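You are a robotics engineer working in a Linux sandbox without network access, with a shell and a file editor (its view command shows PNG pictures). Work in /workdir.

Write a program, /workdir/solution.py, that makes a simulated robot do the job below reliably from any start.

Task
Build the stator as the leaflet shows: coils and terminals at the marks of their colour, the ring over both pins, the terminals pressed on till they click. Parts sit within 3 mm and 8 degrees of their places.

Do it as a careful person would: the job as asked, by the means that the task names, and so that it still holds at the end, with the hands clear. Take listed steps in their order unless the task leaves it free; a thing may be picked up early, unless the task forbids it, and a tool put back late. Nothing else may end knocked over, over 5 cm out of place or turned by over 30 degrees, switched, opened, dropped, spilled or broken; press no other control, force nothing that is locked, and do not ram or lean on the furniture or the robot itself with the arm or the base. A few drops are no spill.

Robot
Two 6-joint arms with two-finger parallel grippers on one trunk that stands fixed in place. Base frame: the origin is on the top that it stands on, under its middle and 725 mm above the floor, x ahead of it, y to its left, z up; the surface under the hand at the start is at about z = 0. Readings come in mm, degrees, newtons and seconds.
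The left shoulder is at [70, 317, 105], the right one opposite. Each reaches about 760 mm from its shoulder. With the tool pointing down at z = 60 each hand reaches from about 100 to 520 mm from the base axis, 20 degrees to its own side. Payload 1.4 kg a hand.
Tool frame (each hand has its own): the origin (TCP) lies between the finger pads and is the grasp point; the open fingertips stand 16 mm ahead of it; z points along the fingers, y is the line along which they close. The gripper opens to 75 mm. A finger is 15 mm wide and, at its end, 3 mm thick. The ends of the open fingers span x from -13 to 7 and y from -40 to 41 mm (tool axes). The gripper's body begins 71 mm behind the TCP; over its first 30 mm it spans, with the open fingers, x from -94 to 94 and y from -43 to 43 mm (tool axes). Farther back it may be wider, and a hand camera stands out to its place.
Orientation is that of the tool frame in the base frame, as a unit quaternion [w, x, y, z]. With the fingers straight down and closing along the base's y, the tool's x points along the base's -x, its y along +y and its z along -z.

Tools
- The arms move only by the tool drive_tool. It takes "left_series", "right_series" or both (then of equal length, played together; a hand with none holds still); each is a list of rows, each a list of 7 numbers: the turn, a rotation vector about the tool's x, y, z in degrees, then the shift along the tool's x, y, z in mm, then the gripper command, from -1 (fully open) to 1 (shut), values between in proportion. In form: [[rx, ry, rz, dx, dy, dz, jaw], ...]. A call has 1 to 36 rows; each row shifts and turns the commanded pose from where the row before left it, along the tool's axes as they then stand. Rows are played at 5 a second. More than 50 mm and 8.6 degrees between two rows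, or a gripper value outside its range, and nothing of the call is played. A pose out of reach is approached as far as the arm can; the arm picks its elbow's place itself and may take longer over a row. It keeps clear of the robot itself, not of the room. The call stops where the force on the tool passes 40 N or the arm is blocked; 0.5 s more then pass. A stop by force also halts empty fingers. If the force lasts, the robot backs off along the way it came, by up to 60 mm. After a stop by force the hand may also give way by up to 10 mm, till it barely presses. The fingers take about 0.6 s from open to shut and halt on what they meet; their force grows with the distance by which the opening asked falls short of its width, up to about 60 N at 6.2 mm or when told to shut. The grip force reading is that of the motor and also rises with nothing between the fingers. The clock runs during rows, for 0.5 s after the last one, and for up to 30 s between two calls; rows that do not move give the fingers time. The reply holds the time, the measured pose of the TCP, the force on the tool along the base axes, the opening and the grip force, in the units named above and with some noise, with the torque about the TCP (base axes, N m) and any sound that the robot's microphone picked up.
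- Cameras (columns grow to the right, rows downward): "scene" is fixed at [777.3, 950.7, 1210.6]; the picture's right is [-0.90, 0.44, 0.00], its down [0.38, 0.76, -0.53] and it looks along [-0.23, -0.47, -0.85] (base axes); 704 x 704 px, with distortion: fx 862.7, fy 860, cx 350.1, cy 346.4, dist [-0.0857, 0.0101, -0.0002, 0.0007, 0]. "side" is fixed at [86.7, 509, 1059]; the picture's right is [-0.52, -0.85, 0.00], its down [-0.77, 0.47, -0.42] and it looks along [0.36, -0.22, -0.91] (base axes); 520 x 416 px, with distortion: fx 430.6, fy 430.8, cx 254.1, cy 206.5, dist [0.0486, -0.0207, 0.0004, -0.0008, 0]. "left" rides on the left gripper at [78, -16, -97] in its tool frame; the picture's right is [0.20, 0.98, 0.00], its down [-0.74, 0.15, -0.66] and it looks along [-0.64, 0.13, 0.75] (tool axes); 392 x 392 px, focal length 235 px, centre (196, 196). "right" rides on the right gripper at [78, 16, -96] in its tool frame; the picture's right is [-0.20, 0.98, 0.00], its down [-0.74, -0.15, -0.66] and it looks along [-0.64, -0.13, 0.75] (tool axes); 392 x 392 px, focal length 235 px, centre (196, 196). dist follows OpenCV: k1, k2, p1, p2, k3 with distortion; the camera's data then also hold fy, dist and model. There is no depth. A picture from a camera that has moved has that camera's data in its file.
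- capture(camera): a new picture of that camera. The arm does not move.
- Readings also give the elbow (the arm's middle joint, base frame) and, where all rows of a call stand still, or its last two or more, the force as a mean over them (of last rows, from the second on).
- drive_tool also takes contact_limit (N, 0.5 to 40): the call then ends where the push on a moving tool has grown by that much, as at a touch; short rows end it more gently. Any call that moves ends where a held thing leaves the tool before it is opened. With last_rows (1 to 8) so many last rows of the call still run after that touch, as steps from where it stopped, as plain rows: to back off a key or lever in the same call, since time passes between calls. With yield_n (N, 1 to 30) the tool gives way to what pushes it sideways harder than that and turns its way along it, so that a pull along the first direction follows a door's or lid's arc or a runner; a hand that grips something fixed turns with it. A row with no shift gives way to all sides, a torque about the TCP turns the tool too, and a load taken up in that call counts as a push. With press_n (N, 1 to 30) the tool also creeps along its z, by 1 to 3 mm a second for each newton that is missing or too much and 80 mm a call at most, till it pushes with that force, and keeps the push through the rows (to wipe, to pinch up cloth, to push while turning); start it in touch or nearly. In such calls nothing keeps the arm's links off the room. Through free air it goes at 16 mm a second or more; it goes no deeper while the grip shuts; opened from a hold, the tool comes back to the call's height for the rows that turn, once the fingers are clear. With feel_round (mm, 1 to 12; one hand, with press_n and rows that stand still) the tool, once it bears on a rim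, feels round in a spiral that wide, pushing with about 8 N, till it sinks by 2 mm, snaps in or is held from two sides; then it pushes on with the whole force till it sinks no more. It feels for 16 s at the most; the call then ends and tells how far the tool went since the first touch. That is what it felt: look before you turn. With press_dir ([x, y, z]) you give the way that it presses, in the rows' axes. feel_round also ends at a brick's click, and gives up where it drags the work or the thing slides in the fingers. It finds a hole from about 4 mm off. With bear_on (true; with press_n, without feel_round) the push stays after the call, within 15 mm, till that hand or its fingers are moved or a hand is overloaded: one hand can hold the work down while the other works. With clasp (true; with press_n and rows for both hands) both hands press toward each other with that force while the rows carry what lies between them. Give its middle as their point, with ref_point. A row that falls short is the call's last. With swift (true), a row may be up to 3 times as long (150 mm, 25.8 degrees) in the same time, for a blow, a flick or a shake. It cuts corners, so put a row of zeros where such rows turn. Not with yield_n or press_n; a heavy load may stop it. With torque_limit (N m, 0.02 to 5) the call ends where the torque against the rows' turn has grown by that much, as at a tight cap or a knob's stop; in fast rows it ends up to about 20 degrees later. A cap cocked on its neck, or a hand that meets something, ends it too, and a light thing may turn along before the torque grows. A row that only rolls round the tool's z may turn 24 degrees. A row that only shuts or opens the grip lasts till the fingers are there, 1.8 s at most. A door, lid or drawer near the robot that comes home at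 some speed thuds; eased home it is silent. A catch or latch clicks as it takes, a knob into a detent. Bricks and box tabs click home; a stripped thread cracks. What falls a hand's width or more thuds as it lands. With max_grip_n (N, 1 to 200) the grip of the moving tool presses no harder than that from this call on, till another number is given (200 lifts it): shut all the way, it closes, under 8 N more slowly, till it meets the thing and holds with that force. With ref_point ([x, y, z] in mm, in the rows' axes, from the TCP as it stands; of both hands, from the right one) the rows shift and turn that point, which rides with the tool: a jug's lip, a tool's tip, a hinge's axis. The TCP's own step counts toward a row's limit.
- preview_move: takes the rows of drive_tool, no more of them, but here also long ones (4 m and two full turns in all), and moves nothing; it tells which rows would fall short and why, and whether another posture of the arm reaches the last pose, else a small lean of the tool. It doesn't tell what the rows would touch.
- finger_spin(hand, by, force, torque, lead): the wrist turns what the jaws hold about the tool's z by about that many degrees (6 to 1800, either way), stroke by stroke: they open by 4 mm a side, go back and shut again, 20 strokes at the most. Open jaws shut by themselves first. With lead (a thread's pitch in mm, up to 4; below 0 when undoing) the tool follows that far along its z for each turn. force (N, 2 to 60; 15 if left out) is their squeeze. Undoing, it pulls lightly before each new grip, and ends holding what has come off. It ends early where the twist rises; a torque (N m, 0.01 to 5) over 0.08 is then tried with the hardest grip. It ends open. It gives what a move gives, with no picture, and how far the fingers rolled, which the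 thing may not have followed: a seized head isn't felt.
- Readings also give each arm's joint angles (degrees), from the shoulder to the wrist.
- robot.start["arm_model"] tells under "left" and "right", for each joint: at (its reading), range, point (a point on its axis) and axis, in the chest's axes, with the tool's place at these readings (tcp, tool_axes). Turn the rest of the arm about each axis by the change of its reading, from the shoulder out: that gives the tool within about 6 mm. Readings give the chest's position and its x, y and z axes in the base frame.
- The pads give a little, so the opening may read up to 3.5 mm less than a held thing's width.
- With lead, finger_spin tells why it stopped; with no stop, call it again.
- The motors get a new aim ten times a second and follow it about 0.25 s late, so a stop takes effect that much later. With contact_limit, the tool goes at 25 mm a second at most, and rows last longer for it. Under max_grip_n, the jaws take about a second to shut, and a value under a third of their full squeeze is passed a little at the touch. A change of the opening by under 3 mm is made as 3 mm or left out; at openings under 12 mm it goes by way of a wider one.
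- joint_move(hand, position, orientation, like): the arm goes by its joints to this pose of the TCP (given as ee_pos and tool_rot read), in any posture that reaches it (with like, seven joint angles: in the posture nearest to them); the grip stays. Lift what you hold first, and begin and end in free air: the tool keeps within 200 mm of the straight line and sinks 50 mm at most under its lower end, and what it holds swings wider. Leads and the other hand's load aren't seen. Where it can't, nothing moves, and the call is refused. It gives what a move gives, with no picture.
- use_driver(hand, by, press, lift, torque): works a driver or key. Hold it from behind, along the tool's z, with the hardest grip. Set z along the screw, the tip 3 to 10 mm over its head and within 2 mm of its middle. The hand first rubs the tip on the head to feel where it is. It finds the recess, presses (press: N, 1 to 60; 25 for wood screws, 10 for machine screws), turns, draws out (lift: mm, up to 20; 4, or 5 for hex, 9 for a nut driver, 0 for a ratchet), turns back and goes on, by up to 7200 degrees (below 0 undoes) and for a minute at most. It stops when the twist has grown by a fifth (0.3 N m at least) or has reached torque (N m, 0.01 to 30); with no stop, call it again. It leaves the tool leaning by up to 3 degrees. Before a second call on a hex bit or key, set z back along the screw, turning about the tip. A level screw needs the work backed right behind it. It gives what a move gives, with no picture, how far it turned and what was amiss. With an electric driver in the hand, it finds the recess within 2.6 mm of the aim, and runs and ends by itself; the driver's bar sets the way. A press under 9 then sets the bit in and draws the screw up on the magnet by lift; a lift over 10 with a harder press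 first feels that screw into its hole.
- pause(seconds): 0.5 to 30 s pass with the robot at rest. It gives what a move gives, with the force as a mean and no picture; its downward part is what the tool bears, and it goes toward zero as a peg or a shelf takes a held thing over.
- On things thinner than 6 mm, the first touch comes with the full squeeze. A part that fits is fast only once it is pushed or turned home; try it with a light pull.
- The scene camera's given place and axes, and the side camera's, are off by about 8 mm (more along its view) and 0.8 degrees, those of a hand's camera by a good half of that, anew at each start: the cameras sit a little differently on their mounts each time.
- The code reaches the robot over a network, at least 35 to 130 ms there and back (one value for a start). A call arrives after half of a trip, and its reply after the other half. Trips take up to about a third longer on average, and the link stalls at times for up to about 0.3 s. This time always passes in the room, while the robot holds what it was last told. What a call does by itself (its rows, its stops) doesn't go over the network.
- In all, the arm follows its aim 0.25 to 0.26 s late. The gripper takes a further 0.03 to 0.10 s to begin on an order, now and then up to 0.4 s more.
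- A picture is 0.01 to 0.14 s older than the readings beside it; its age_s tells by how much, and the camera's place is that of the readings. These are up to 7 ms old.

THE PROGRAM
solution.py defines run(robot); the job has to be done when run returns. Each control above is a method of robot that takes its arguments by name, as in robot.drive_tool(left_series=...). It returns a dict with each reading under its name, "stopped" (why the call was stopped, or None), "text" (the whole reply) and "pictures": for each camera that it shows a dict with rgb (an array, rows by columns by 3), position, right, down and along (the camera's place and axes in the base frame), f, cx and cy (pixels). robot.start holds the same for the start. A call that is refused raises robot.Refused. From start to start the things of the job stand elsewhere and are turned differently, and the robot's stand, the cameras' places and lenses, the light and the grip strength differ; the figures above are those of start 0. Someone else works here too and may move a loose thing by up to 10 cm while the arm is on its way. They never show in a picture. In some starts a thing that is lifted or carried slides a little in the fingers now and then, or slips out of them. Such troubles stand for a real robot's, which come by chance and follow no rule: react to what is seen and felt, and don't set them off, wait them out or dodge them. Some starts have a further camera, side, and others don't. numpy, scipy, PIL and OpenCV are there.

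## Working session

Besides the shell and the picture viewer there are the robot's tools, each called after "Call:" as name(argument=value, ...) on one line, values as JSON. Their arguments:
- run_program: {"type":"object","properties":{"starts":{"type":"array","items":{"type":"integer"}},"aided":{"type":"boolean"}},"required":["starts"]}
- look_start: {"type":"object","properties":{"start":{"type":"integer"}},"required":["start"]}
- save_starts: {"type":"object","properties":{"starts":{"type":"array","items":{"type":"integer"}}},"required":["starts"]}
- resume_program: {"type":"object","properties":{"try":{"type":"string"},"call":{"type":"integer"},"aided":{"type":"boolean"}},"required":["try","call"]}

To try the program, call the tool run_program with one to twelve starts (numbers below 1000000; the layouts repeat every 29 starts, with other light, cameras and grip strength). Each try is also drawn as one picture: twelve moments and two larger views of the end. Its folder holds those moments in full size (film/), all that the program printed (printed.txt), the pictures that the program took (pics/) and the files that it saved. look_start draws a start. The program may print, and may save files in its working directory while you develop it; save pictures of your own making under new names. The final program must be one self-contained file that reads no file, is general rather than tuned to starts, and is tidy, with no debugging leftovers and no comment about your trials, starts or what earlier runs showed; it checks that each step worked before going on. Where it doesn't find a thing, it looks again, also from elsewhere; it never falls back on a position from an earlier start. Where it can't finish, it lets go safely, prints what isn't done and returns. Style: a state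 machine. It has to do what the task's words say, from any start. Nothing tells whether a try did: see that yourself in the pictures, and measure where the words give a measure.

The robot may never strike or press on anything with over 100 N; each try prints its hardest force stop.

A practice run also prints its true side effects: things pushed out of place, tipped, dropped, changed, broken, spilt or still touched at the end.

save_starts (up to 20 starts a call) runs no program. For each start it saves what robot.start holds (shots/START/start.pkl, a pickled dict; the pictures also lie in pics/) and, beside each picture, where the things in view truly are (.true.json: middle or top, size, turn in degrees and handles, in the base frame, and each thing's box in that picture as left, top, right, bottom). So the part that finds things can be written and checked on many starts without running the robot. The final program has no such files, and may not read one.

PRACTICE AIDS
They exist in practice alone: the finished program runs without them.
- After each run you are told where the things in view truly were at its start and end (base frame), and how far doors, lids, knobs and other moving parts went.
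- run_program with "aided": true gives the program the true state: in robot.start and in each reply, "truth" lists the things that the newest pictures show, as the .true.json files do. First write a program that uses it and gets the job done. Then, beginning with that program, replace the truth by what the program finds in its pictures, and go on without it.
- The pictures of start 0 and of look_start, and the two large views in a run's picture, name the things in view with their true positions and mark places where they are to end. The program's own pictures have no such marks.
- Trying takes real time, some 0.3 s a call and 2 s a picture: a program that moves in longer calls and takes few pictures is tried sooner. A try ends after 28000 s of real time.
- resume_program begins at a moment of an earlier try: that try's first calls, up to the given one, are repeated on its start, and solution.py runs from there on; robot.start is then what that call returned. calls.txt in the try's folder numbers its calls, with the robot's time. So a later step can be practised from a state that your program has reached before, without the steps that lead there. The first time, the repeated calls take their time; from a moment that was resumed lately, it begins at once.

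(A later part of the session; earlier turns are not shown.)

View /workdir/v/a.png

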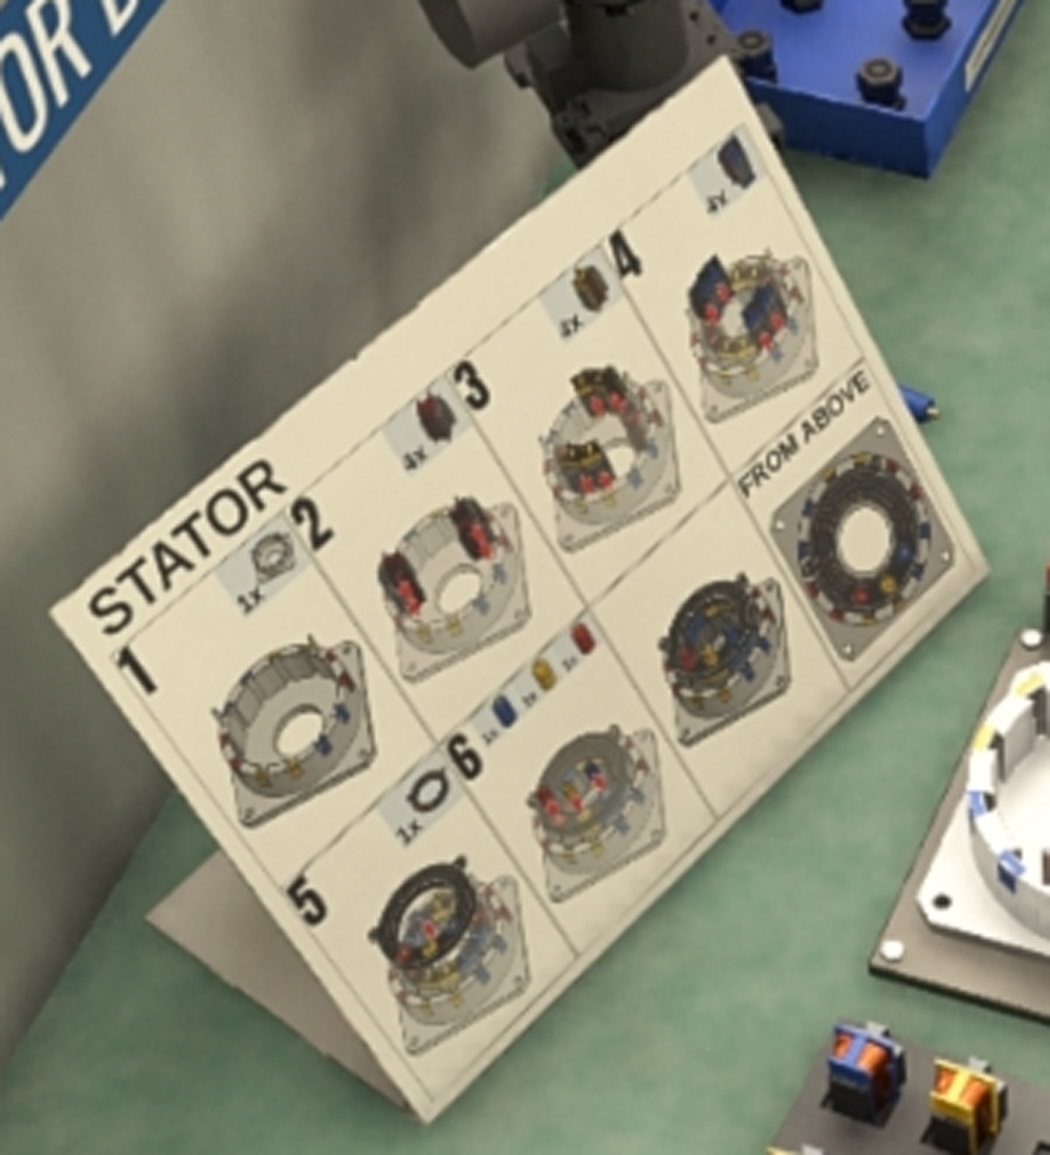

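View /workdir/v/b.png

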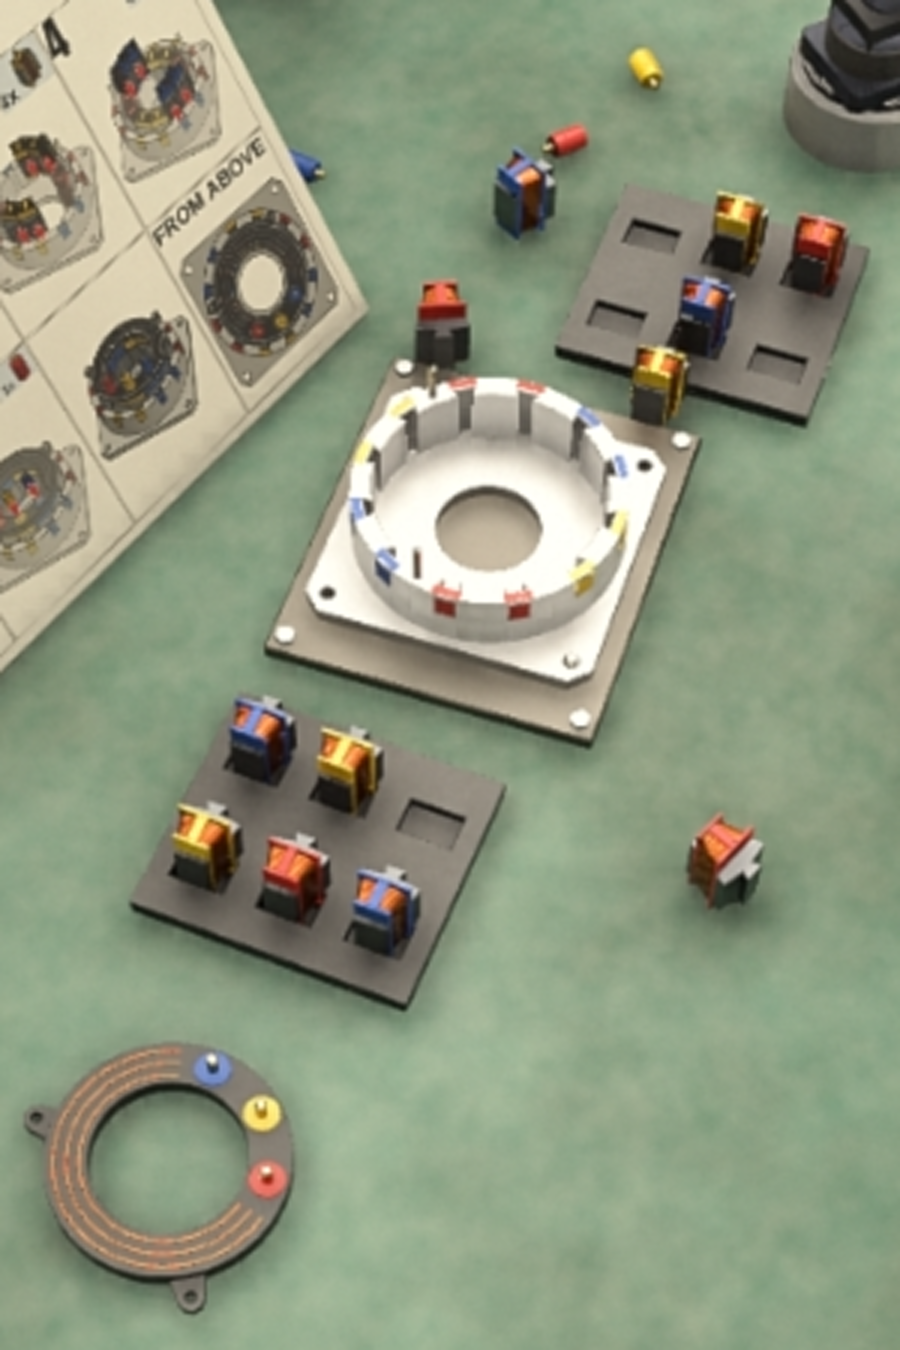

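View /workdir/v/m0.png

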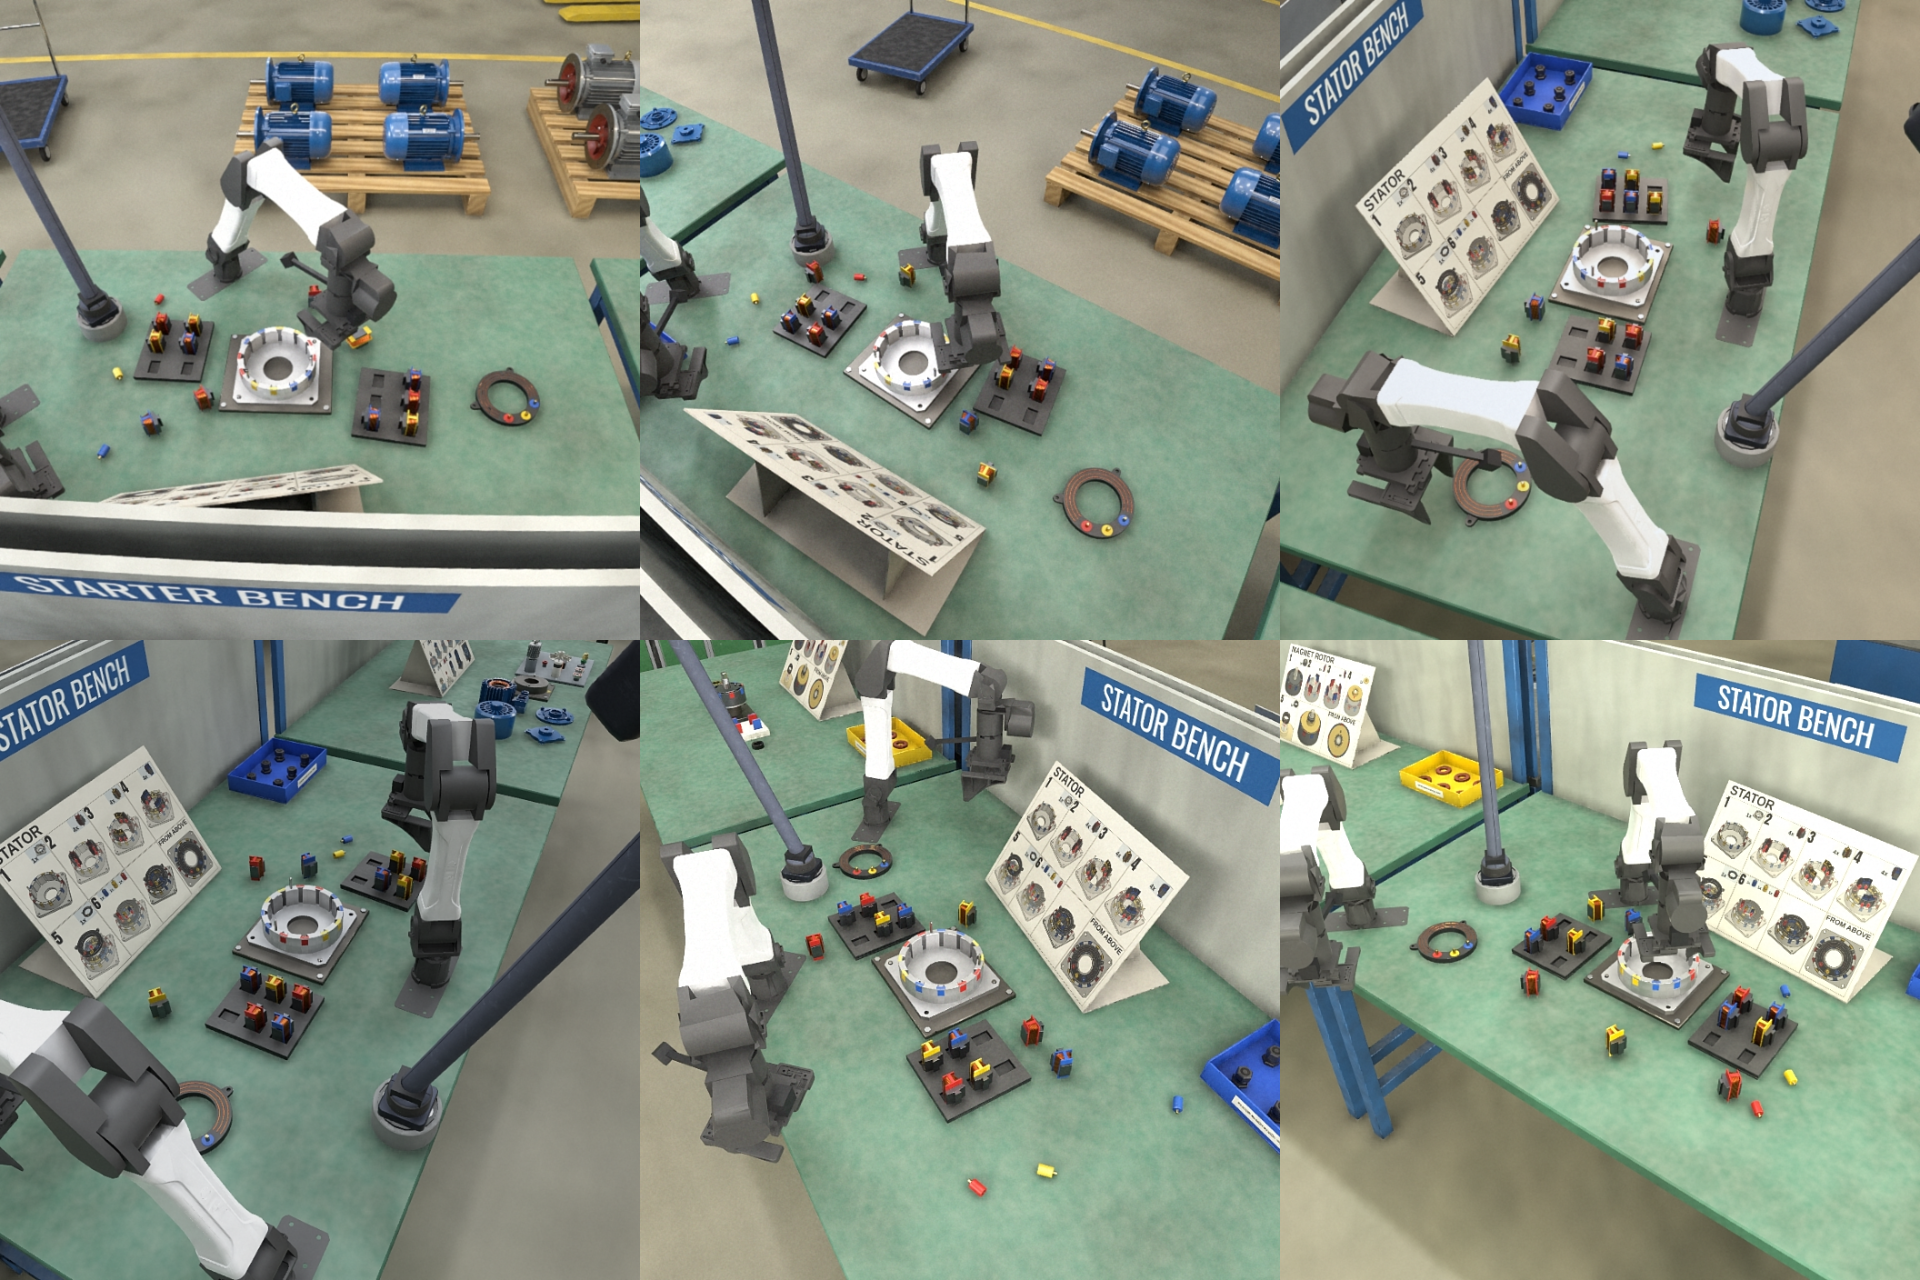

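View /workdir/v/m1.png

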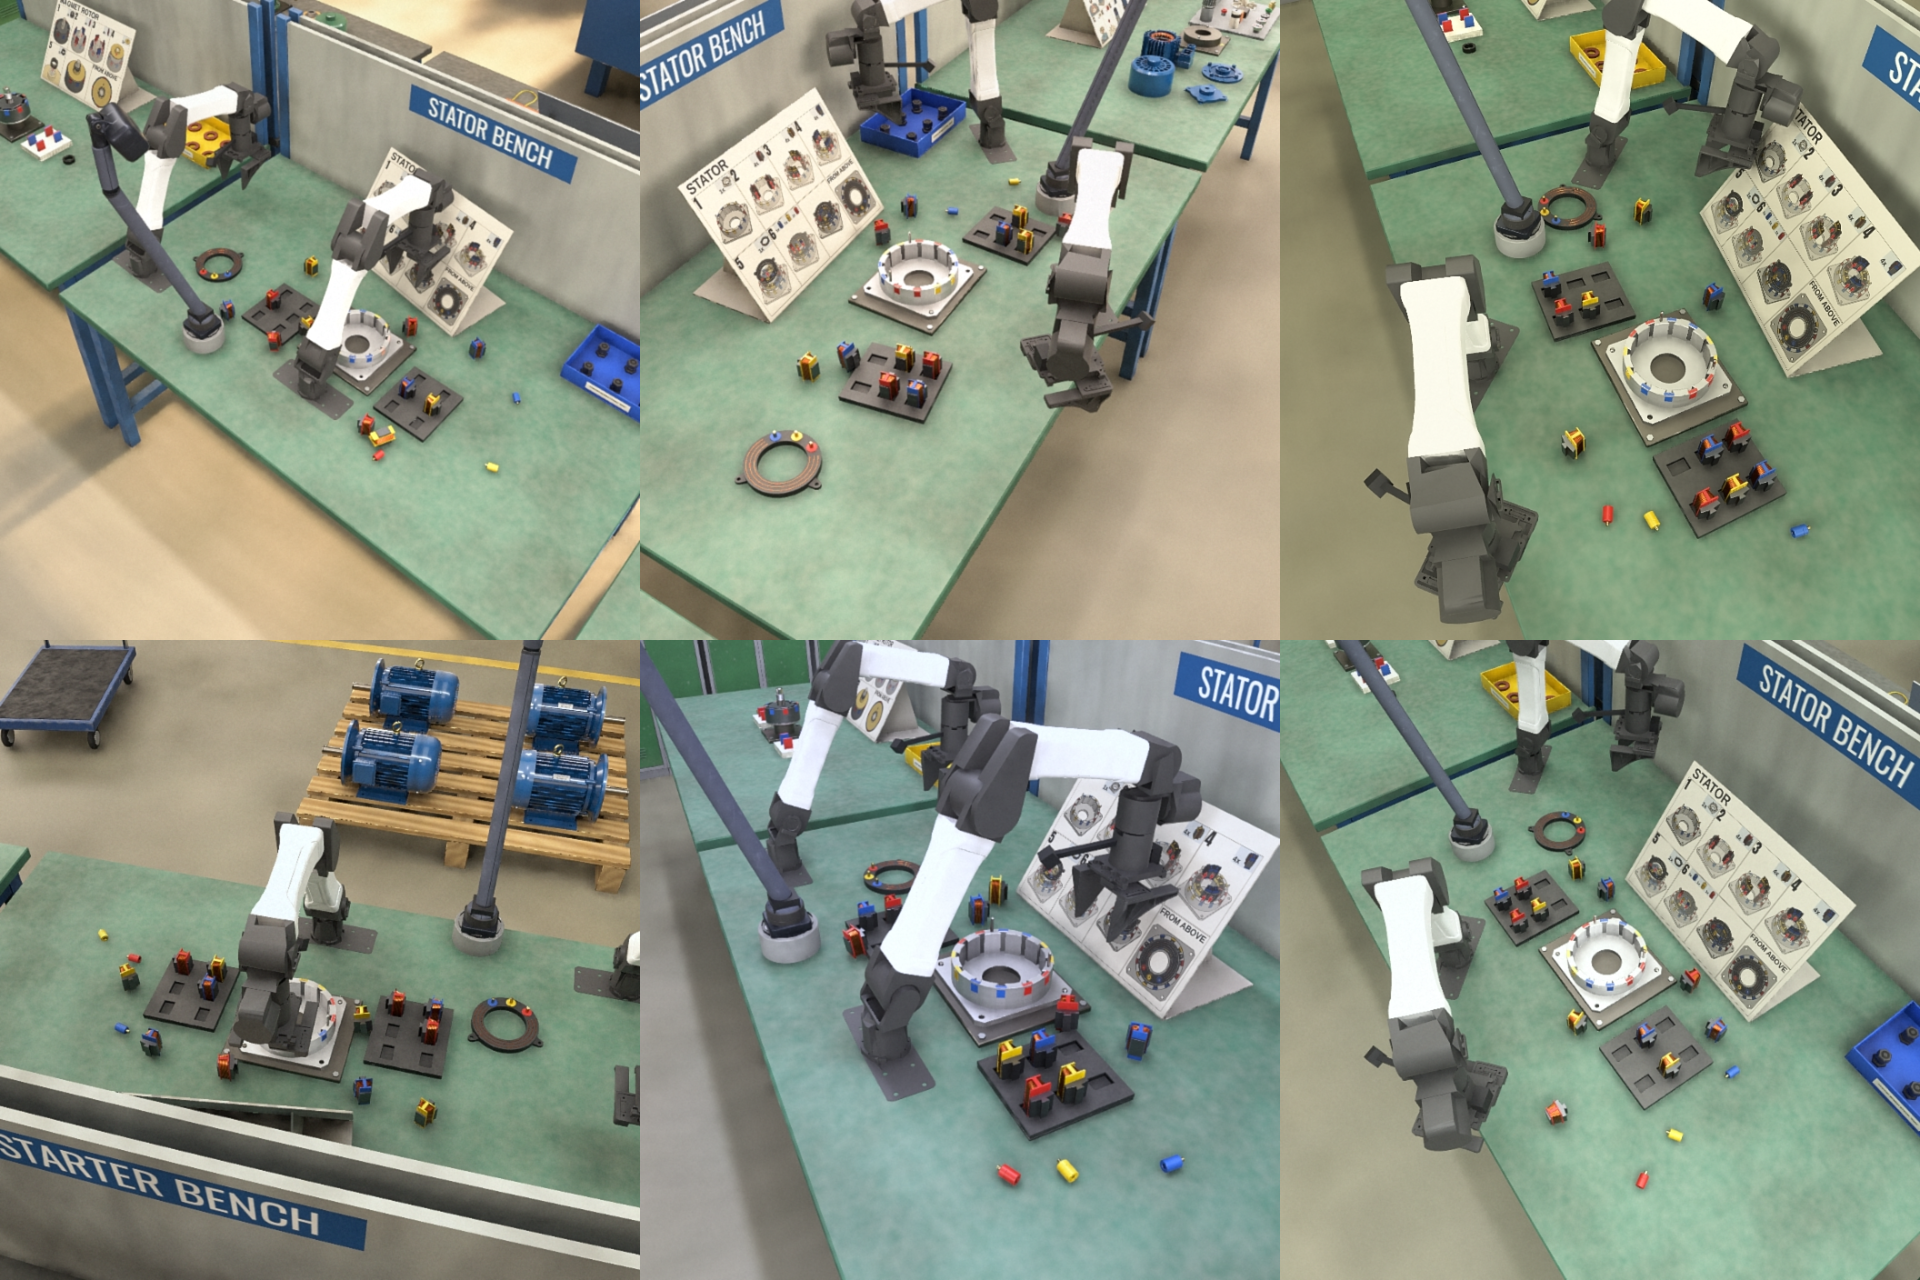

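View /workdir/v/m2.png

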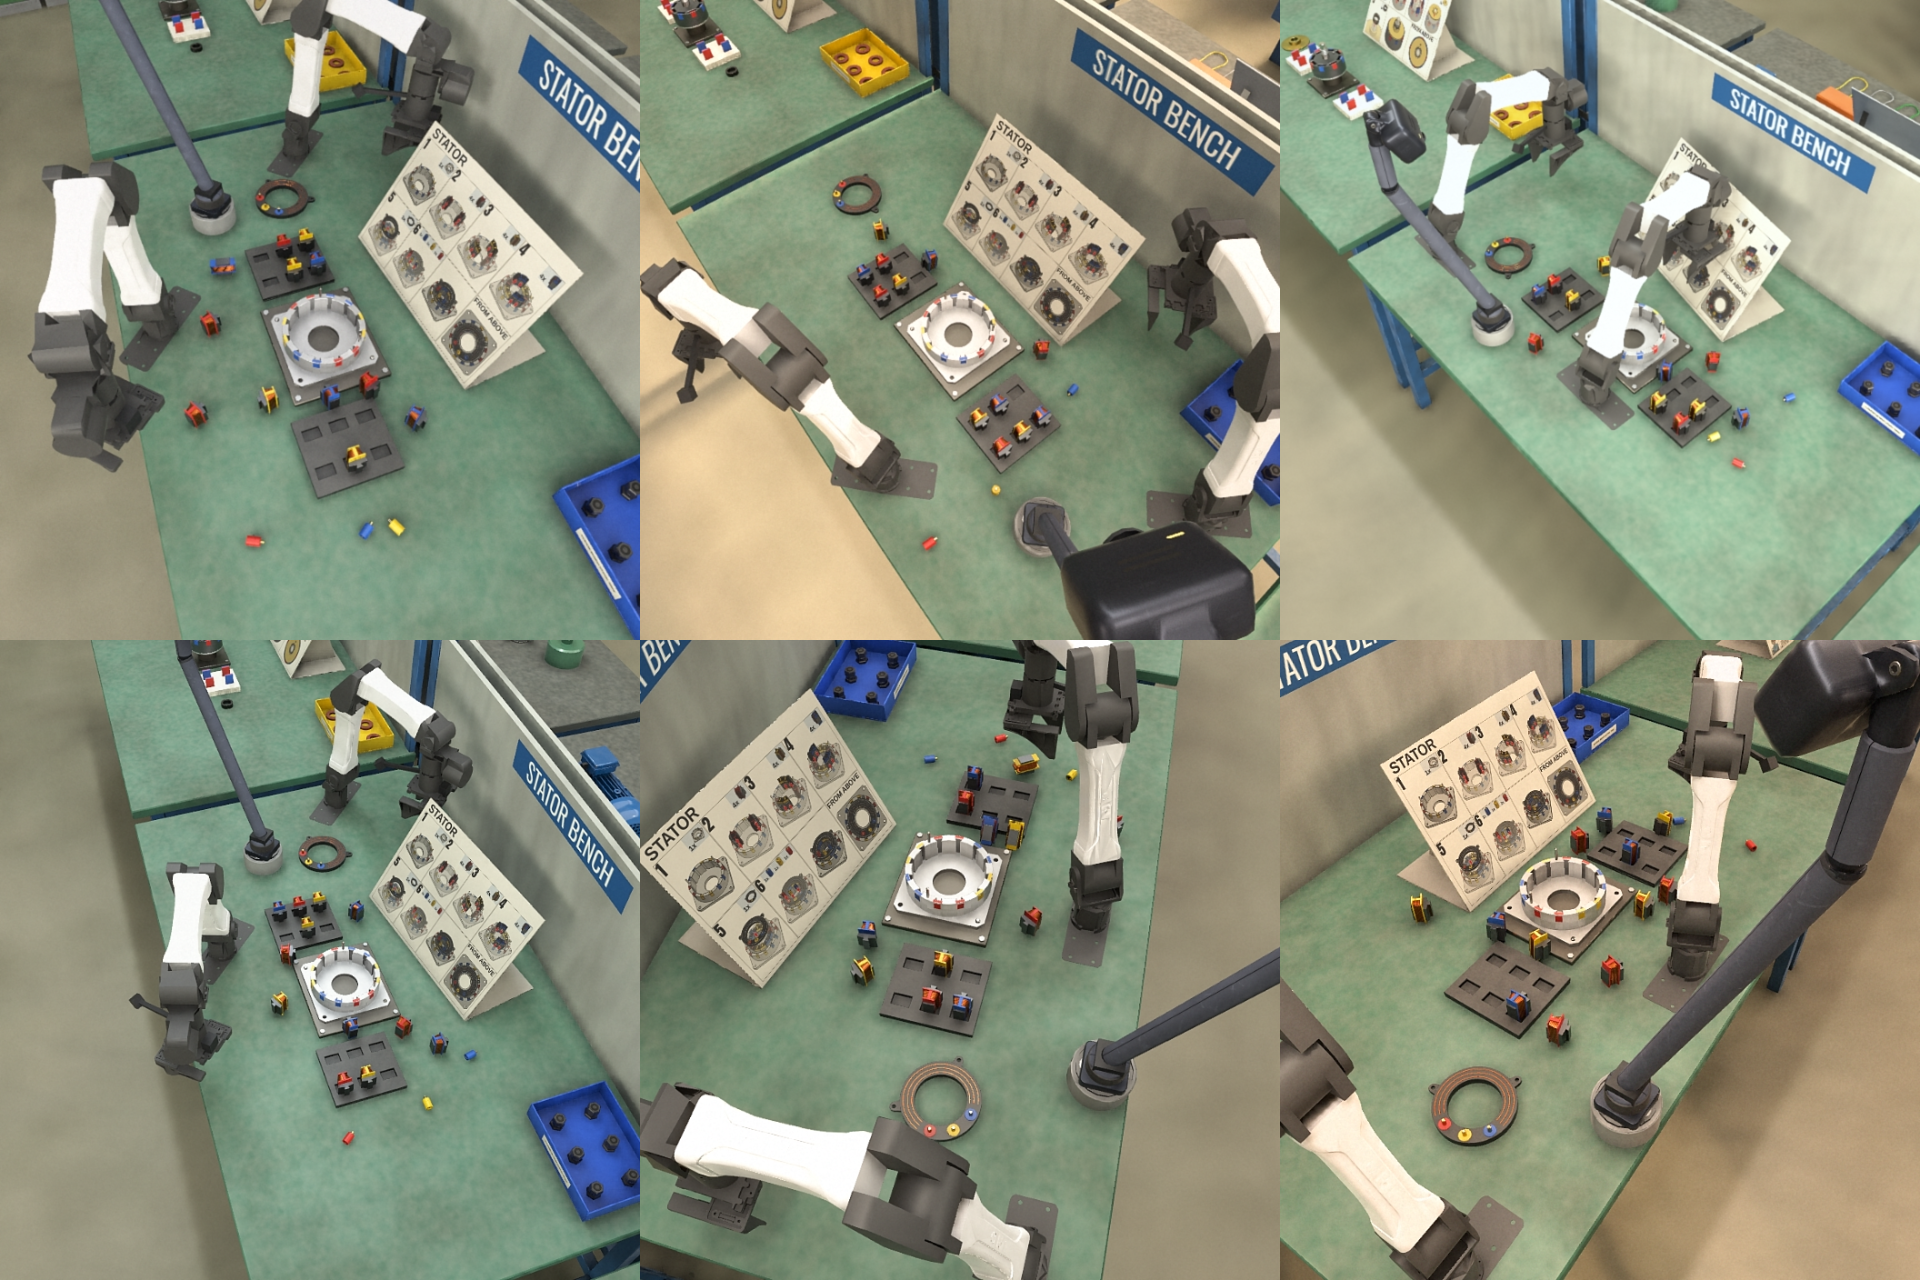

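```bash
cd /workdir; python3 - <<'E'
import pickle,json,glob,numpy as np
for i in range(29):
    s=pickle.load(open(f'shots/{i}/start.pkl','rb'))
    T={}
    for f in glob.glob(f'shots/{i}/pics/*.true.json'):
        for t in json.load(open(f))['things']:
            T[(t['name'],tuple(t['centre']))]=t
    p=s['pictures']['scene']
    print(i,list(s['pictures']),p['rgb'].shape,np.round(p['position']),round(p['f']),'L',s['left_ee_pos'],'R',s['right_ee_pos'],len(T), s['arm_model']['left']['point'][0],s['arm_model']['right']['point'][0], s['chest position'])
    print('    ',[ (n[0][:1]+n[0].split()[1][:1],int(n[1][0]),int(n[1][1]),t['tilt']) for n,t in sorted(T.items())])
E
```

```text
0 ['scene', 'right', 'left', 'side'] (704, 704, 3) [ 777.  951. 1211.] 863 L [195.2, 625.8, 109.3] R [388.2, -220.5, 118.2] 16 [60.0, 300.0, -40.9] [60.0, -300.0, -40.9] [0.1, 0.0, 105.0]
     [('bc', 188, 121, 0), ('bc', 235, -16, 0), ('bc', 527, 394, 0), ('bc', 542, 273, 0), ('bt', 341, -110, 90), ('cr', 679, 470, 0), ('rc', 103, 109, 0), ('rc', 329, 60, 2), ('rc', 356, 447, 0), ('rc', 561, 357, 0), ('rt', 186, -57, 90), ('yc', 137, 73, 0), ('yc', 236, 152, 3), ('yc', 508, 310, 0), ('yc', 594, 319, 0), ('yt', 108, -88, 90)]
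1 ['scene', 'right', 'left', 'side'] (704, 704, 3) [ 921. -188.  941.] 621 L [397.6, 296.6, 114.8] R [307.4, -297.3, 122.6] 16 [60.0, 300.0, -40.9] [60.0, -300.0, -40.9] [0.1, 0.0, 105.0]
     [('bc', 197, 98, 0), ('bc', 305, -61, 0), ('bc', 576, 366, 0), ('bc', 581, 244, 0), ('bt', 283, -161, 90), ('cr', 725, 479, 0), ('rc', 111, 86, 0), ('rc', 280, 380, 0), ('rc', 326, 46, 0), ('rc', 606, 327, 0), ('rt', 27, 127, 90), ('yc', 146, 50, 0), ('yc', 162, 134, 0), ('yc', 425, 374, 90), ('yc', 636, 287, 0), ('yt', 147, -48, 90)]
2 ['scene', 'right', 'left', 'side'] (704, 704, 3) [964. 180. 937.] 595 L [397.8, 296.6, 114.7] R [386.1, -221.1, 123.2] 16 [60.0, 300.0, -40.9] [60.0, -300.0, -40.9] [0.2, 0.1, 105.1]
     [('bc', 226, -48, 0), ('bc', 230, 38, 0), ('bc', 435, 454, 0), ('bc', 518, 283, 0), ('bt', 240, -178, 90), ('cr', 703, 471, 0), ('rc', 91, 3, 7), ('rc', 269, 7, 0), ('rc', 396, 396, 0), ('rc', 477, 426, 0), ('rt', 105, 107, 90), ('yc', 138, 213, 0), ('yc', 187, -17, 0), ('yc', 438, 368, 0), ('yc', 623, 294, 0), ('yt', 130, -134, 90)]
3 ['scene', 'right', 'left', 'side'] (704, 704, 3) [  20.  716. 1112.] 863 L [396.7, 296.6, 121.7] R [159.6, -539.4, 122.8] 16 [60.0, 300.0, -40.9] [60.0, -300.0, -40.9] [-0.0, -0.0, 105.1]
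     [('bc', 231, -67, 0), ('bc', 338, -486, 0), ('bc', 404, -541, 0), ('bc', 426, -151, 0), ('bt', 403, -659, 90), ('cr', 363, 209, 0), ('rc', 151, -456, 0), ('rc', 233, -137, 0), ('rc', 281, -66, 0), ('rc', 386, -473, 0), ('rt', 63, -544, 90), ('yc', 283, -136, 0), ('yc', 290, -498, 0), ('yc', 355, -554, 0), ('yc', 427, -44, 0), ('yt', 339, -717, 90)]
4 ['scene', 'right', 'left', 'side'] (704, 704, 3) [-89. 462. 815.] 667 L [395.3, 296.6, 118.6] R [159.8, -541.2, 124.0] 16 [60.0, 300.0, -40.9] [60.0, -300.0, -40.9] [-0.1, 0.0, 104.9]
     [('bc', 231, -489, 0), ('bc', 235, -58, 0), ('bc', 335, -128, 0), ('bc', 391, -468, 0), ('bt', 370, -619, 90), ('cr', 293, 140, 0), ('rc', 175, -554, 0), ('rc', 235, -128, 0), ('rc', 285, -58, 0), ('rc', 492, -419, 0), ('rt', 142, -654, 90), ('yc', 181, -485, 0), ('yc', 225, -559, 0), ('yc', 285, -128, 0), ('yc', 448, -12, 0), ('yt', 360, -562, 90)]
5 ['scene', 'right', 'left', 'side'] (704, 704, 3) [ 582. -942.  828.] 656 L [304.7, 296.9, 129.8] R [194.3, -626.8, 107.3] 16 [60.0, 300.0, -40.9] [60.0, -300.0, -40.9] [-0.2, -0.0, 104.9]
     [('bc', 139, -99, 0), ('bc', 259, -77, 0), ('bc', 440, -361, 0), ('bc', 612, -349, 0), ('bt', 800, -377, 90), ('cr', 93, 113, 0), ('rc', 112, -193, 0), ('rc', 174, -64, 0), ('rc', 453, -446, 0), ('rc', 555, -298, 0), ('rt', 521, -579, 90), ('yc', 224, -113, 0), ('yc', 378, -31, 0), ('yc', 404, -396, 0), ('yc', 489, -411, 0), ('yt', 616, -532, 90)]
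6 ['scene', 'right', 'left', 'side'] (704, 704, 3) [1378.   40.  957.] 809 L [397.0, 297.0, 119.0] R [396.0, -297.0, 123.0] 16 [60.0, 300.0, -40.9] [60.0, -300.0, -40.9] [-0.1, -0.1, 105.0]
     [('bc', 187, 276, 2), ('bc', 228, 65, 0), ('bc', 490, 398, 0), ('bc', 504, 483, 0), ('bt', 420, 532, 90), ('cr', 174, -118, 0), ('rc', 193, 101, 0), ('rc', 342, 50, 0), ('rc', 454, 433, 0), ('rc', 640, 356, 0), ('rt', 684, 394, 90), ('yc', 126, 207, 0), ('yc', 242, 150, 0), ('yc', 517, 186, 0), ('yc', 539, 447, 0), ('yt', 628, 471, 90)]
7 ['scene', 'right', 'left', 'side'] (704, 704, 3) [ -777. -1053.  1445.] 863 L [396.6, 296.6, 109.9] R [398.1, -296.6, 118.1] 16 [60.0, 300.0, -40.9] [60.0, -300.0, -40.9] [0.0, -0.0, 105.0]
     [('bc', 87, 9, 0), ('bc', 185, -478, 0), ('bc', 306, -154, 0), ('bc', 398, -525, 0), ('bt', 342, -672, 90), ('cr', 197, 166, 0), ('rc', 48, -466, 0), ('rc', 93, -147, 6), ('rc', 185, -57, 0), ('rc', 345, -362, 0), ('rt', 11, -530, 90), ('yc', 52, -509, 90), ('yc', 174, -177, 5), ('yc', 185, -548, 0), ('yc', 346, -39, 0), ('yt', 151, -728, 90)]
8 ['scene', 'right', 'left', 'side'] (704, 704, 3) [ 612. 1345. 1014.] 863 L [187.8, 629.0, 107.7] R [306.2, -296.9, 123.9] 16 [60.0, 300.0, -40.9] [60.0, -300.0, -40.9] [0.1, 0.1, 105.1]
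     [('bc', 165, 112, 0), ('bc', 331, -46, 0), ('bc', 443, 495, 0), ('bc', 537, 380, 6), ('bt', 240, -26, 90), ('cr', 672, 568, 0), ('rc', 31, 118, 0), ('rc', 403, 438, 0), ('rc', 410, 37, 0), ('rc', 484, 466, 0), ('rt', -33, 116, 90), ('yc', 114, 64, 0), ('yc', 131, 149, 0), ('yc', 444, 409, 0), ('yc', 610, 382, 0), ('yt', 67, -102, 90)]
9 ['scene', 'right', 'left', 'side'] (704, 704, 3) [ 444. -767.  893.] 679 L [299.9, 242.1, 114.3] R [200.8, -624.7, 117.4] 16 [60.0, 300.0, -40.9] [60.0, -300.0, -40.9] [0.0, 0.2, 105.1]
     [('bc', 116, -111, 0), ('bc', 403, -26, 0), ('bc', 473, -327, 0), ('bc', 558, -340, 0), ('bt', 633, -391, 90), ('cr', 48, 122, 0), ('rc', 147, 46, 0), ('rc', 162, -164, 0), ('rc', 489, -412, 0), ('rc', 508, -291, 0), ('rt', 359, -471, 90), ('yc', 200, -131, 0), ('yc', 212, 144, 0), ('yc', 271, -388, 0), ('yc', 523, -376, 0), ('yt', 424, -455, 90)]
10 ['scene', 'right', 'left', 'side'] (704, 704, 3) [1182.  -34. 1149.] 866 L [397.3, 296.7, 109.8] R [398.0, -296.9, 118.0] 16 [60.0, 300.0, -40.9] [60.0, -300.0, -40.9] [0.1, 0.0, 104.9]
     [('bc', 235, -58, 0), ('bc', 285, -478, 0), ('bc', 432, -531, 0), ('bc', 432, -145, 0), ('bt', 402, -604, 90), ('cr', 217, 83, 0), ('rc', 235, -548, 0), ('rc', 235, -128, 0), ('rc', 285, -58, 0), ('rc', 445, -383, 0), ('rt', 229, -658, 90), ('yc', 235, -478, 0), ('yc', 289, -178, 6), ('yc', 296, -635, 0), ('yc', 451, -37, 0), ('yt', 183, -747, 90)]
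11 ['scene', 'right', 'left', 'side'] (704, 704, 3) [-142. -955.  644.] 723 L [397.3, 296.7, 109.6] R [397.8, -297.0, 117.9] 16 [60.0, 300.0, -40.9] [60.0, -300.0, -40.9] [0.3, 0.0, 104.9]
     [('bc', 132, -15, 0), ('bc', 235, -428, 0), ('bc', 326, -65, 0), ('bc', 370, -460, 0), ('bt', 289, -635, 90), ('cr', 247, 152, 0), ('rc', 96, -69, 8), ('rc', 182, -14, 0), ('rc', 185, -498, 0), ('rc', 307, -377, 4), ('rt', 108, -562, 90), ('yc', 185, -428, 0), ('yc', 185, -83, 0), ('yc', 235, -498, 0), ('yc', 389, -19, 0), ('yt', 172, -586, 90)]
12 ['scene', 'right', 'left', 'side'] (704, 704, 3) [ 454. -850.  963.] 614 L [298.0, 243.4, 117.1] R [186.8, -628.3, 119.8] 16 [60.0, 300.0, -40.9] [60.0, -300.0, -40.9] [0.2, -0.0, 104.8]
     [('bc', 123, -166, 0), ('bc', 333, -92, 0), ('bc', 468, -419, 0), ('bc', 592, -377, 0), ('bt', 630, -451, 90), ('cr', 195, 75, 0), ('rc', 159, -130, 0), ('rc', 173, -215, 0), ('rc', 341, -585, 0), ('rc', 535, -285, 0), ('rt', 501, -662, 90), ('yc', 208, -179, 0), ('yc', 259, -44, 0), ('yc', 339, -413, 0), ('yc', 518, -468, 0), ('yt', 541, -580, 90)]
13 ['scene', 'right', 'left', 'side'] (704, 704, 3) [ 591. -709.  901.] 600 L [305.9, 296.7, 119.7] R [160.1, -541.8, 123.4] 16 [60.0, 300.0, -40.9] [60.0, -300.0, -40.9] [-0.1, -0.1, 105.3]
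     [('bc', 101, -125, 90), ('bc', 282, -47, 0), ('bc', 432, -307, 3), ('bc', 584, -282, 0), ('bt', 578, -487, 90), ('cr', 105, 125, 0), ('rc', 158, -263, 0), ('rc', 197, -32, 0), ('rc', 235, -437, 0), ('rc', 487, -260, 7), ('rt', 427, -578, 90), ('yc', 233, 3, 0), ('yc', 247, -82, 0), ('yc', 334, -360, 0), ('yc', 518, -398, 0), ('yt', 616, -463, 90)]
14 ['scene', 'right', 'left', 'side'] (704, 704, 3) [-126.  139. 1010.] 576 L [187.4, 628.6, 113.6] R [386.4, -221.0, 123.1] 16 [60.0, 300.0, -40.9] [60.0, -300.0, -40.9] [0.0, 0.0, 105.0]
     [('bc', 203, 12, 0), ('bc', 217, 97, 0), ('bc', 481, 425, 0), ('bc', 545, 289, 6), ('bt', 276, -49, 90), ('cr', 742, 509, 0), ('rc', 133, 83, 0), ('rc', 356, 20, 0), ('rc', 431, 376, 0), ('rc', 516, 390, 0), ('rt', -50, 193, 90), ('yc', 168, 48, 0), ('yc', 182, 133, 0), ('yc', 466, 341, 0), ('yc', 616, 417, 0), ('yt', 57, 86, 0)]
15 ['scene', 'right', 'left', 'side'] (704, 704, 3) [ -586. -1053.  1473.] 863 L [396.2, 296.9, 109.8] R [387.8, -220.6, 118.1] 16 [60.0, 300.0, -40.9] [60.0, -300.0, -40.9] [0.1, -0.1, 105.1]
     [('bc', 135, -8, 0), ('bc', 207, -371, 3), ('bc', 243, -569, 0), ('bc', 310, -109, 0), ('bt', 374, -599, 90), ('cr', 181, 171, 0), ('rc', 41, -111, 0), ('rc', 135, -498, 0), ('rc', 185, -8, 0), ('rc', 312, -423, 0), ('rt', 169, -638, 90), ('yc', 135, -428, 0), ('yc', 185, -498, 0), ('yc', 185, -78, 0), ('yc', 326, -33, 0), ('yt', 174, -557, 90)]
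16 ['scene', 'right', 'left', 'side'] (704, 704, 3) [  796. -1224.  1462.] 863 L [298.8, 244.3, 125.7] R [187.1, -629.1, 119.0] 16 [60.0, 300.0, -40.9] [60.0, -300.0, -40.9] [0.1, -0.1, 105.0]
     [('bc', 136, -157, 0), ('bc', 296, -61, 0), ('bc', 432, -368, 3), ('bc', 618, -320, 0), ('bt', 687, -302, 90), ('cr', 119, 93, 0), ('rc', 171, -122, 0), ('rc', 215, -256, 3), ('rc', 483, -504, 0), ('rc', 532, -315, 0), ('rt', 539, -594, 90), ('yc', 207, -87, 0), ('yc', 221, -171, 0), ('yc', 265, -387, 0), ('yc', 518, -468, 0), ('yt', 647, -451, 90)]
17 ['scene', 'right', 'left', 'side'] (704, 704, 3) [119. 383. 961.] 719 L [395.4, 296.9, 112.0] R [187.3, -628.5, 116.9] 16 [60.0, 300.0, -40.9] [60.0, -300.0, -40.9] [0.1, -0.1, 105.0]
     [('bc', 235, -58, 0), ('bc', 278, -436, 34), ('bc', 337, -559, 0), ('bc', 423, -149, 0), ('bt', 443, -613, 90), ('cr', 234, 99, 0), ('rc', 49, -504, 0), ('rc', 159, -246, 0), ('rc', 285, -58, 0), ('rc', 338, -489, 0), ('rt', 313, -714, 90), ('yc', 228, -437, 34), ('yc', 246, -635, 90), ('yc', 285, -128, 0), ('yc', 410, -80, 0), ('yt', 147, -643, 90)]
18 ['scene', 'right', 'left', 'side'] (704, 704, 3) [-201.  380.  848.] 713 L [394.9, 296.9, 119.1] R [187.4, -628.5, 122.0] 16 [60.0, 300.0, -40.9] [60.0, -300.0, -40.9] [0.0, 0.1, 104.9]
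     [('bc', 235, -58, 0), ('bc', 285, -478, 0), ('bc', 371, -171, 7), ('bc', 381, -536, 6), ('bt', 264, -648, 90), ('cr', 194, 111, 0), ('rc', 152, -202, 0), ('rc', 155, -56, 0), ('rc', 169, -424, 0), ('rc', 391, -457, 0), ('rt', 105, -659, 90), ('yc', 186, -365, 0), ('yc', 275, -592, 8), ('yc', 284, -178, 6), ('yc', 518, -135, 0), ('yt', 217, -706, 90)]
19 ['scene', 'right', 'left', 'side'] (704, 704, 3) [-376. -616.  878.] 597 L [397.8, 296.8, 110.2] R [397.4, -296.4, 118.0] 16 [60.0, 300.0, -40.9] [60.0, -300.0, -40.9] [-0.0, 0.2, 105.0]
     [('bc', 235, -58, 0), ('bc', 302, -475, 0), ('bc', 348, -548, 0), ('bc', 359, -175, 2), ('bt', 281, -619, 90), ('cr', 345, 119, 0), ('rc', 158, -206, 0), ('rc', 178, -605, 0), ('rc', 285, -58, 0), ('rc', 352, -478, 0), ('rt', 190, -690, 90), ('yc', 135, -469, 0), ('yc', 285, -128, 0), ('yc', 298, -545, 0), ('yc', 335, -58, 0), ('yt', 248, -720, 90)]
20 ['scene', 'right', 'left', 'side'] (704, 704, 3) [1476. -592. 1351.] 863 L [396.6, 296.2, 110.3] R [397.5, -296.6, 118.5] 16 [60.0, 300.0, -40.9] [60.0, -300.0, -40.9] [0.1, -0.1, 105.0]
     [('bc', 146, 17, 0), ('bc', 309, -420, 2), ('bc', 342, -556, 0), ('bc', 443, -67, 0), ('bt', 345, -684, 90), ('cr', 385, 218, 0), ('rc', 129, -537, 0), ('rc', 221, -129, 0), ('rc', 255, -50, 0), ('rc', 453, -475, 0), ('rt', 178, -612, 90), ('yc', 240, -488, 0), ('yc', 270, -118, 0), ('yc', 292, -557, 0), ('yc', 416, -7, 0), ('yt', 304, -643, 90)]
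21 ['scene', 'right', 'left', 'side'] (704, 704, 3) [976. 214. 962.] 700 L [398.3, 296.8, 109.0] R [387.7, -220.8, 118.1] 16 [60.0, 300.0, -40.9] [60.0, -300.0, -40.9] [0.1, 0.1, 104.8]
     [('bc', 207, 116, 0), ('bc', 259, -9, 0), ('bc', 452, 460, 0), ('bc', 506, 144, 0), ('bt', 285, -58, 90), ('cr', 712, 462, 0), ('rc', 121, 104, 0), ('rc', 241, 79, 0), ('rc', 359, 358, 0), ('rc', 487, 424, 0), ('rt', 2, 101, 0), ('yc', 139, 249, 0), ('yc', 156, 68, 0), ('yc', 437, 376, 0), ('yc', 604, 238, 0), ('yt', 151, -22, 90)]
22 ['scene', 'right', 'left', 'side'] (704, 704, 3) [1032. 1115.  986.] 863 L [187.6, 628.9, 108.5] R [387.4, -220.5, 118.1] 16 [60.0, 300.0, -40.9] [60.0, -300.0, -40.9] [0.1, -0.1, 105.0]
     [('bc', 259, -34, 0), ('bc', 261, 52, 0), ('bc', 462, 469, 0), ('bc', 521, 253, 0), ('bt', 166, -115, 90), ('cr', 621, 572, 0), ('rc', 149, 214, 0), ('rc', 301, 22, 0), ('rc', 416, 416, 0), ('rc', 500, 436, 0), ('rt', 56, 117, 90), ('yc', 219, -4, 0), ('yc', 221, 82, 0), ('yc', 454, 383, 0), ('yc', 574, 283, 0), ('yt', 90, -36, 90)]
23 ['scene', 'right', 'left', 'side'] (704, 704, 3) [ 510. -854.  950.] 670 L [298.5, 242.7, 127.8] R [186.9, -629.3, 117.5] 16 [60.0, 300.0, -40.9] [60.0, -300.0, -40.9] [0.0, 0.1, 105.0]
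     [('bc', 132, -174, 0), ('bc', 276, -89, 0), ('bc', 468, -419, 0), ('bc', 553, -433, 0), ('bt', 703, -452, 90), ('cr', 158, 65, 0), ('rc', 166, -138, 0), ('rc', 183, -222, 0), ('rc', 344, -456, 0), ('rc', 534, -216, 0), ('rt', 537, -571, 90), ('yc', 217, -186, 0), ('yc', 253, -400, 0), ('yc', 280, 19, 0), ('yc', 518, -468, 0), ('yt', 614, -408, 90)]
24 ['scene', 'right', 'left', 'side'] (704, 704, 3) [  449. -1062.   707.] 619 L [397.2, 296.6, 101.2] R [398.4, -296.7, 119.8] 16 [60.0, 300.0, -40.9] [60.0, -300.0, -40.9] [-0.2, 0.0, 105.0]
     [('bc', 135, -81, 0), ('bc', 280, -464, 0), ('bc', 382, -39, 0), ('bc', 414, -603, 0), ('bt', 346, -737, 90), ('cr', 418, 113, 0), ('rc', 162, -145, 0), ('rc', 181, -61, 0), ('rc', 229, -533, 0), ('rc', 513, -424, 0), ('rt', 145, -492, 90), ('yc', 139, -556, 0), ('yc', 208, -126, 0), ('yc', 227, -42, 0), ('yc', 230, -463, 0), ('yt', 232, -647, 90)]
25 ['scene', 'right', 'left', 'side'] (704, 704, 3) [-318. -788. 1245.] 822 L [393.2, 296.9, 110.3] R [397.5, -296.6, 117.3] 16 [60.0, 300.0, -40.9] [60.0, -300.0, -40.9] [-0.1, -0.1, 105.1]
     [('bc', 150, -45, 0), ('bc', 285, -478, 0), ('bc', 345, -73, 0), ('bc', 408, -533, 0), ('bt', 237, -640, 90), ('cr', 333, 181, 0), ('rc', 68, -97, 90), ('rc', 154, -521, 0), ('rc', 200, -44, 0), ('rc', 412, -453, 0), ('rt', 286, -646, 90), ('yc', 202, -114, 0), ('yc', 235, -478, 0), ('yc', 250, -43, 0), ('yc', 285, -548, 0), ('yt', 155, -702, 90)]
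26 ['scene', 'right', 'left', 'side'] (704, 704, 3) [972.  13. 976.] 634 L [395.4, 296.6, 118.3] R [306.4, -297.6, 123.8] 16 [60.0, 300.0, -40.9] [60.0, -300.0, -40.9] [-0.2, -0.0, 105.1]
     [('bc', 231, 96, 0), ('bc', 281, -30, 0), ('bc', 459, 436, 0), ('bc', 584, 213, 0), ('bt', 200, -134, 90), ('cr', 586, 575, 0), ('rc', 146, 82, 0), ('rc', 321, 60, 8), ('rc', 381, 422, 0), ('rc', 496, 402, 0), ('rt', 107, 184, 90), ('yc', 182, 46, 0), ('yc', 196, 131, 0), ('yc', 448, 351, 0), ('yc', 586, 301, 0), ('yt', 80, -1, 90)]
27 ['scene', 'right', 'left', 'side'] (704, 704, 3) [-378. -672.  797.] 583 L [396.9, 296.6, 110.3] R [398.0, -297.0, 118.3] 16 [60.0, 300.0, -40.9] [60.0, -300.0, -40.9] [-0.0, 0.0, 105.1]
     [('bc', 107, 41, 90), ('bc', 273, -422, 3), ('bc', 277, -111, 8), ('bc', 497, -540, 0), ('bt', 364, -616, 90), ('cr', 321, 128, 0), ('rc', 96, -80, 7), ('rc', 194, -44, 0), ('rc', 235, -548, 0), ('rc', 424, -473, 0), ('rt', 274, -616, 90), ('yc', 185, -113, 0), ('yc', 235, -478, 0), ('yc', 285, -548, 0), ('yc', 375, -89, 0), ('yt', 255, -715, 90)]
28 ['scene', 'right', 'left', 'side'] (704, 704, 3) [  566. -1587.  1133.] 863 L [306.6, 296.9, 117.5] R [397.2, -296.3, 119.6] 16 [60.0, 300.0, -40.9] [60.0, -300.0, -40.9] [0.1, -0.0, 105.2]
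     [('bc', 136, -87, 0), ('bc', 410, -4, 0), ('bc', 557, -270, 0), ('bc', 640, -247, 0), ('bt', 723, -367, 90), ('cr', 100, 126, 0), ('rc', 131, -198, 0), ('rc', 171, -51, 0), ('rc', 272, -412, 0), ('rc', 575, -223, 0), ('rt', 435, -549, 90), ('yc', 221, -101, 0), ('yc', 267, -314, 0), ('yc', 276, 94, 0), ('yc', 623, -294, 0), ('yt', 391, -495, 90)]
```

```bash
cd /workdir; pip list 2>/dev/null | head -40; which gcc g++ cc clang; cat > dev/cam.py <<'E'
import numpy as np, cv2
def K(p): return np.array([[p['f'],0,p['cx']],[0,p.get('fy',p['f']),p['cy']],[0,0,1.]])
def Rc(p): return np.array([p['right'],p['down'],p['along']],float).T
def ray(p,uv):
    d=np.array(p.get('dist',[0]*5),float)
    n=cv2.undistortPoints(np.array(uv,float).reshape(-1,1,2),K(p),d).reshape(-1,2)
    return np.c_[n,np.ones(len(n))]@Rc(p).T
def onz(p,uv,z):
    r=ray(p,uv);o=np.array(p['position'])
    return o+r*((z-o[2])/r[:,2])[:,None]
E
python3 - <<'E'
import sys;sys.path.insert(0,'dev')
from cam import *
import pickle
s=pickle.load(open('shots/0/start.pkl','rb'))
p=s['pictures']['scene']
print(onz(p,[[382,276]],12))
print(onz(p,[[336,268],[429,268]],55))
print(onz(p,[[309,318],[417,347],[453,246],[351,221]],8))
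print(onz(p,[[183,361],[342,202],[102,302]],0))
E
```

```text
[[335.80461102 183.43790658  12.        ]]
[[412.79842483 162.11554706  55.        ]
 [273.55345591 231.03591378  55.        ]]
[[484.0925665  204.1140068    8.        ]
 [349.65105465 334.58774602   8.        ]
 [191.11148361 177.98659096   8.        ]
 [327.43663639  46.52820853   8.        ]]
[[702.98453884 184.13552379   0.        ]
 [319.04793575  -7.73342675   0.        ]
 [787.13863644  10.6035575    0.        ]]which: no gcc in (/usr/local/sbin:/usr/local/bin:/usr/sbin:/usr/bin:/sbin:/bin)
which: no g++ in (/usr/local/sbin:/usr/local/bin:/usr/sbin:/usr/bin:/sbin:/bin)
which: no cc in (/usr/local/sbin:/usr/local/bin:/usr/sbin:/usr/bin:/sbin:/bin)
which: no clang in (/usr/local/sbin:/usr/local/bin:/usr/sbin:/usr/bin:/sbin:/bin)
```

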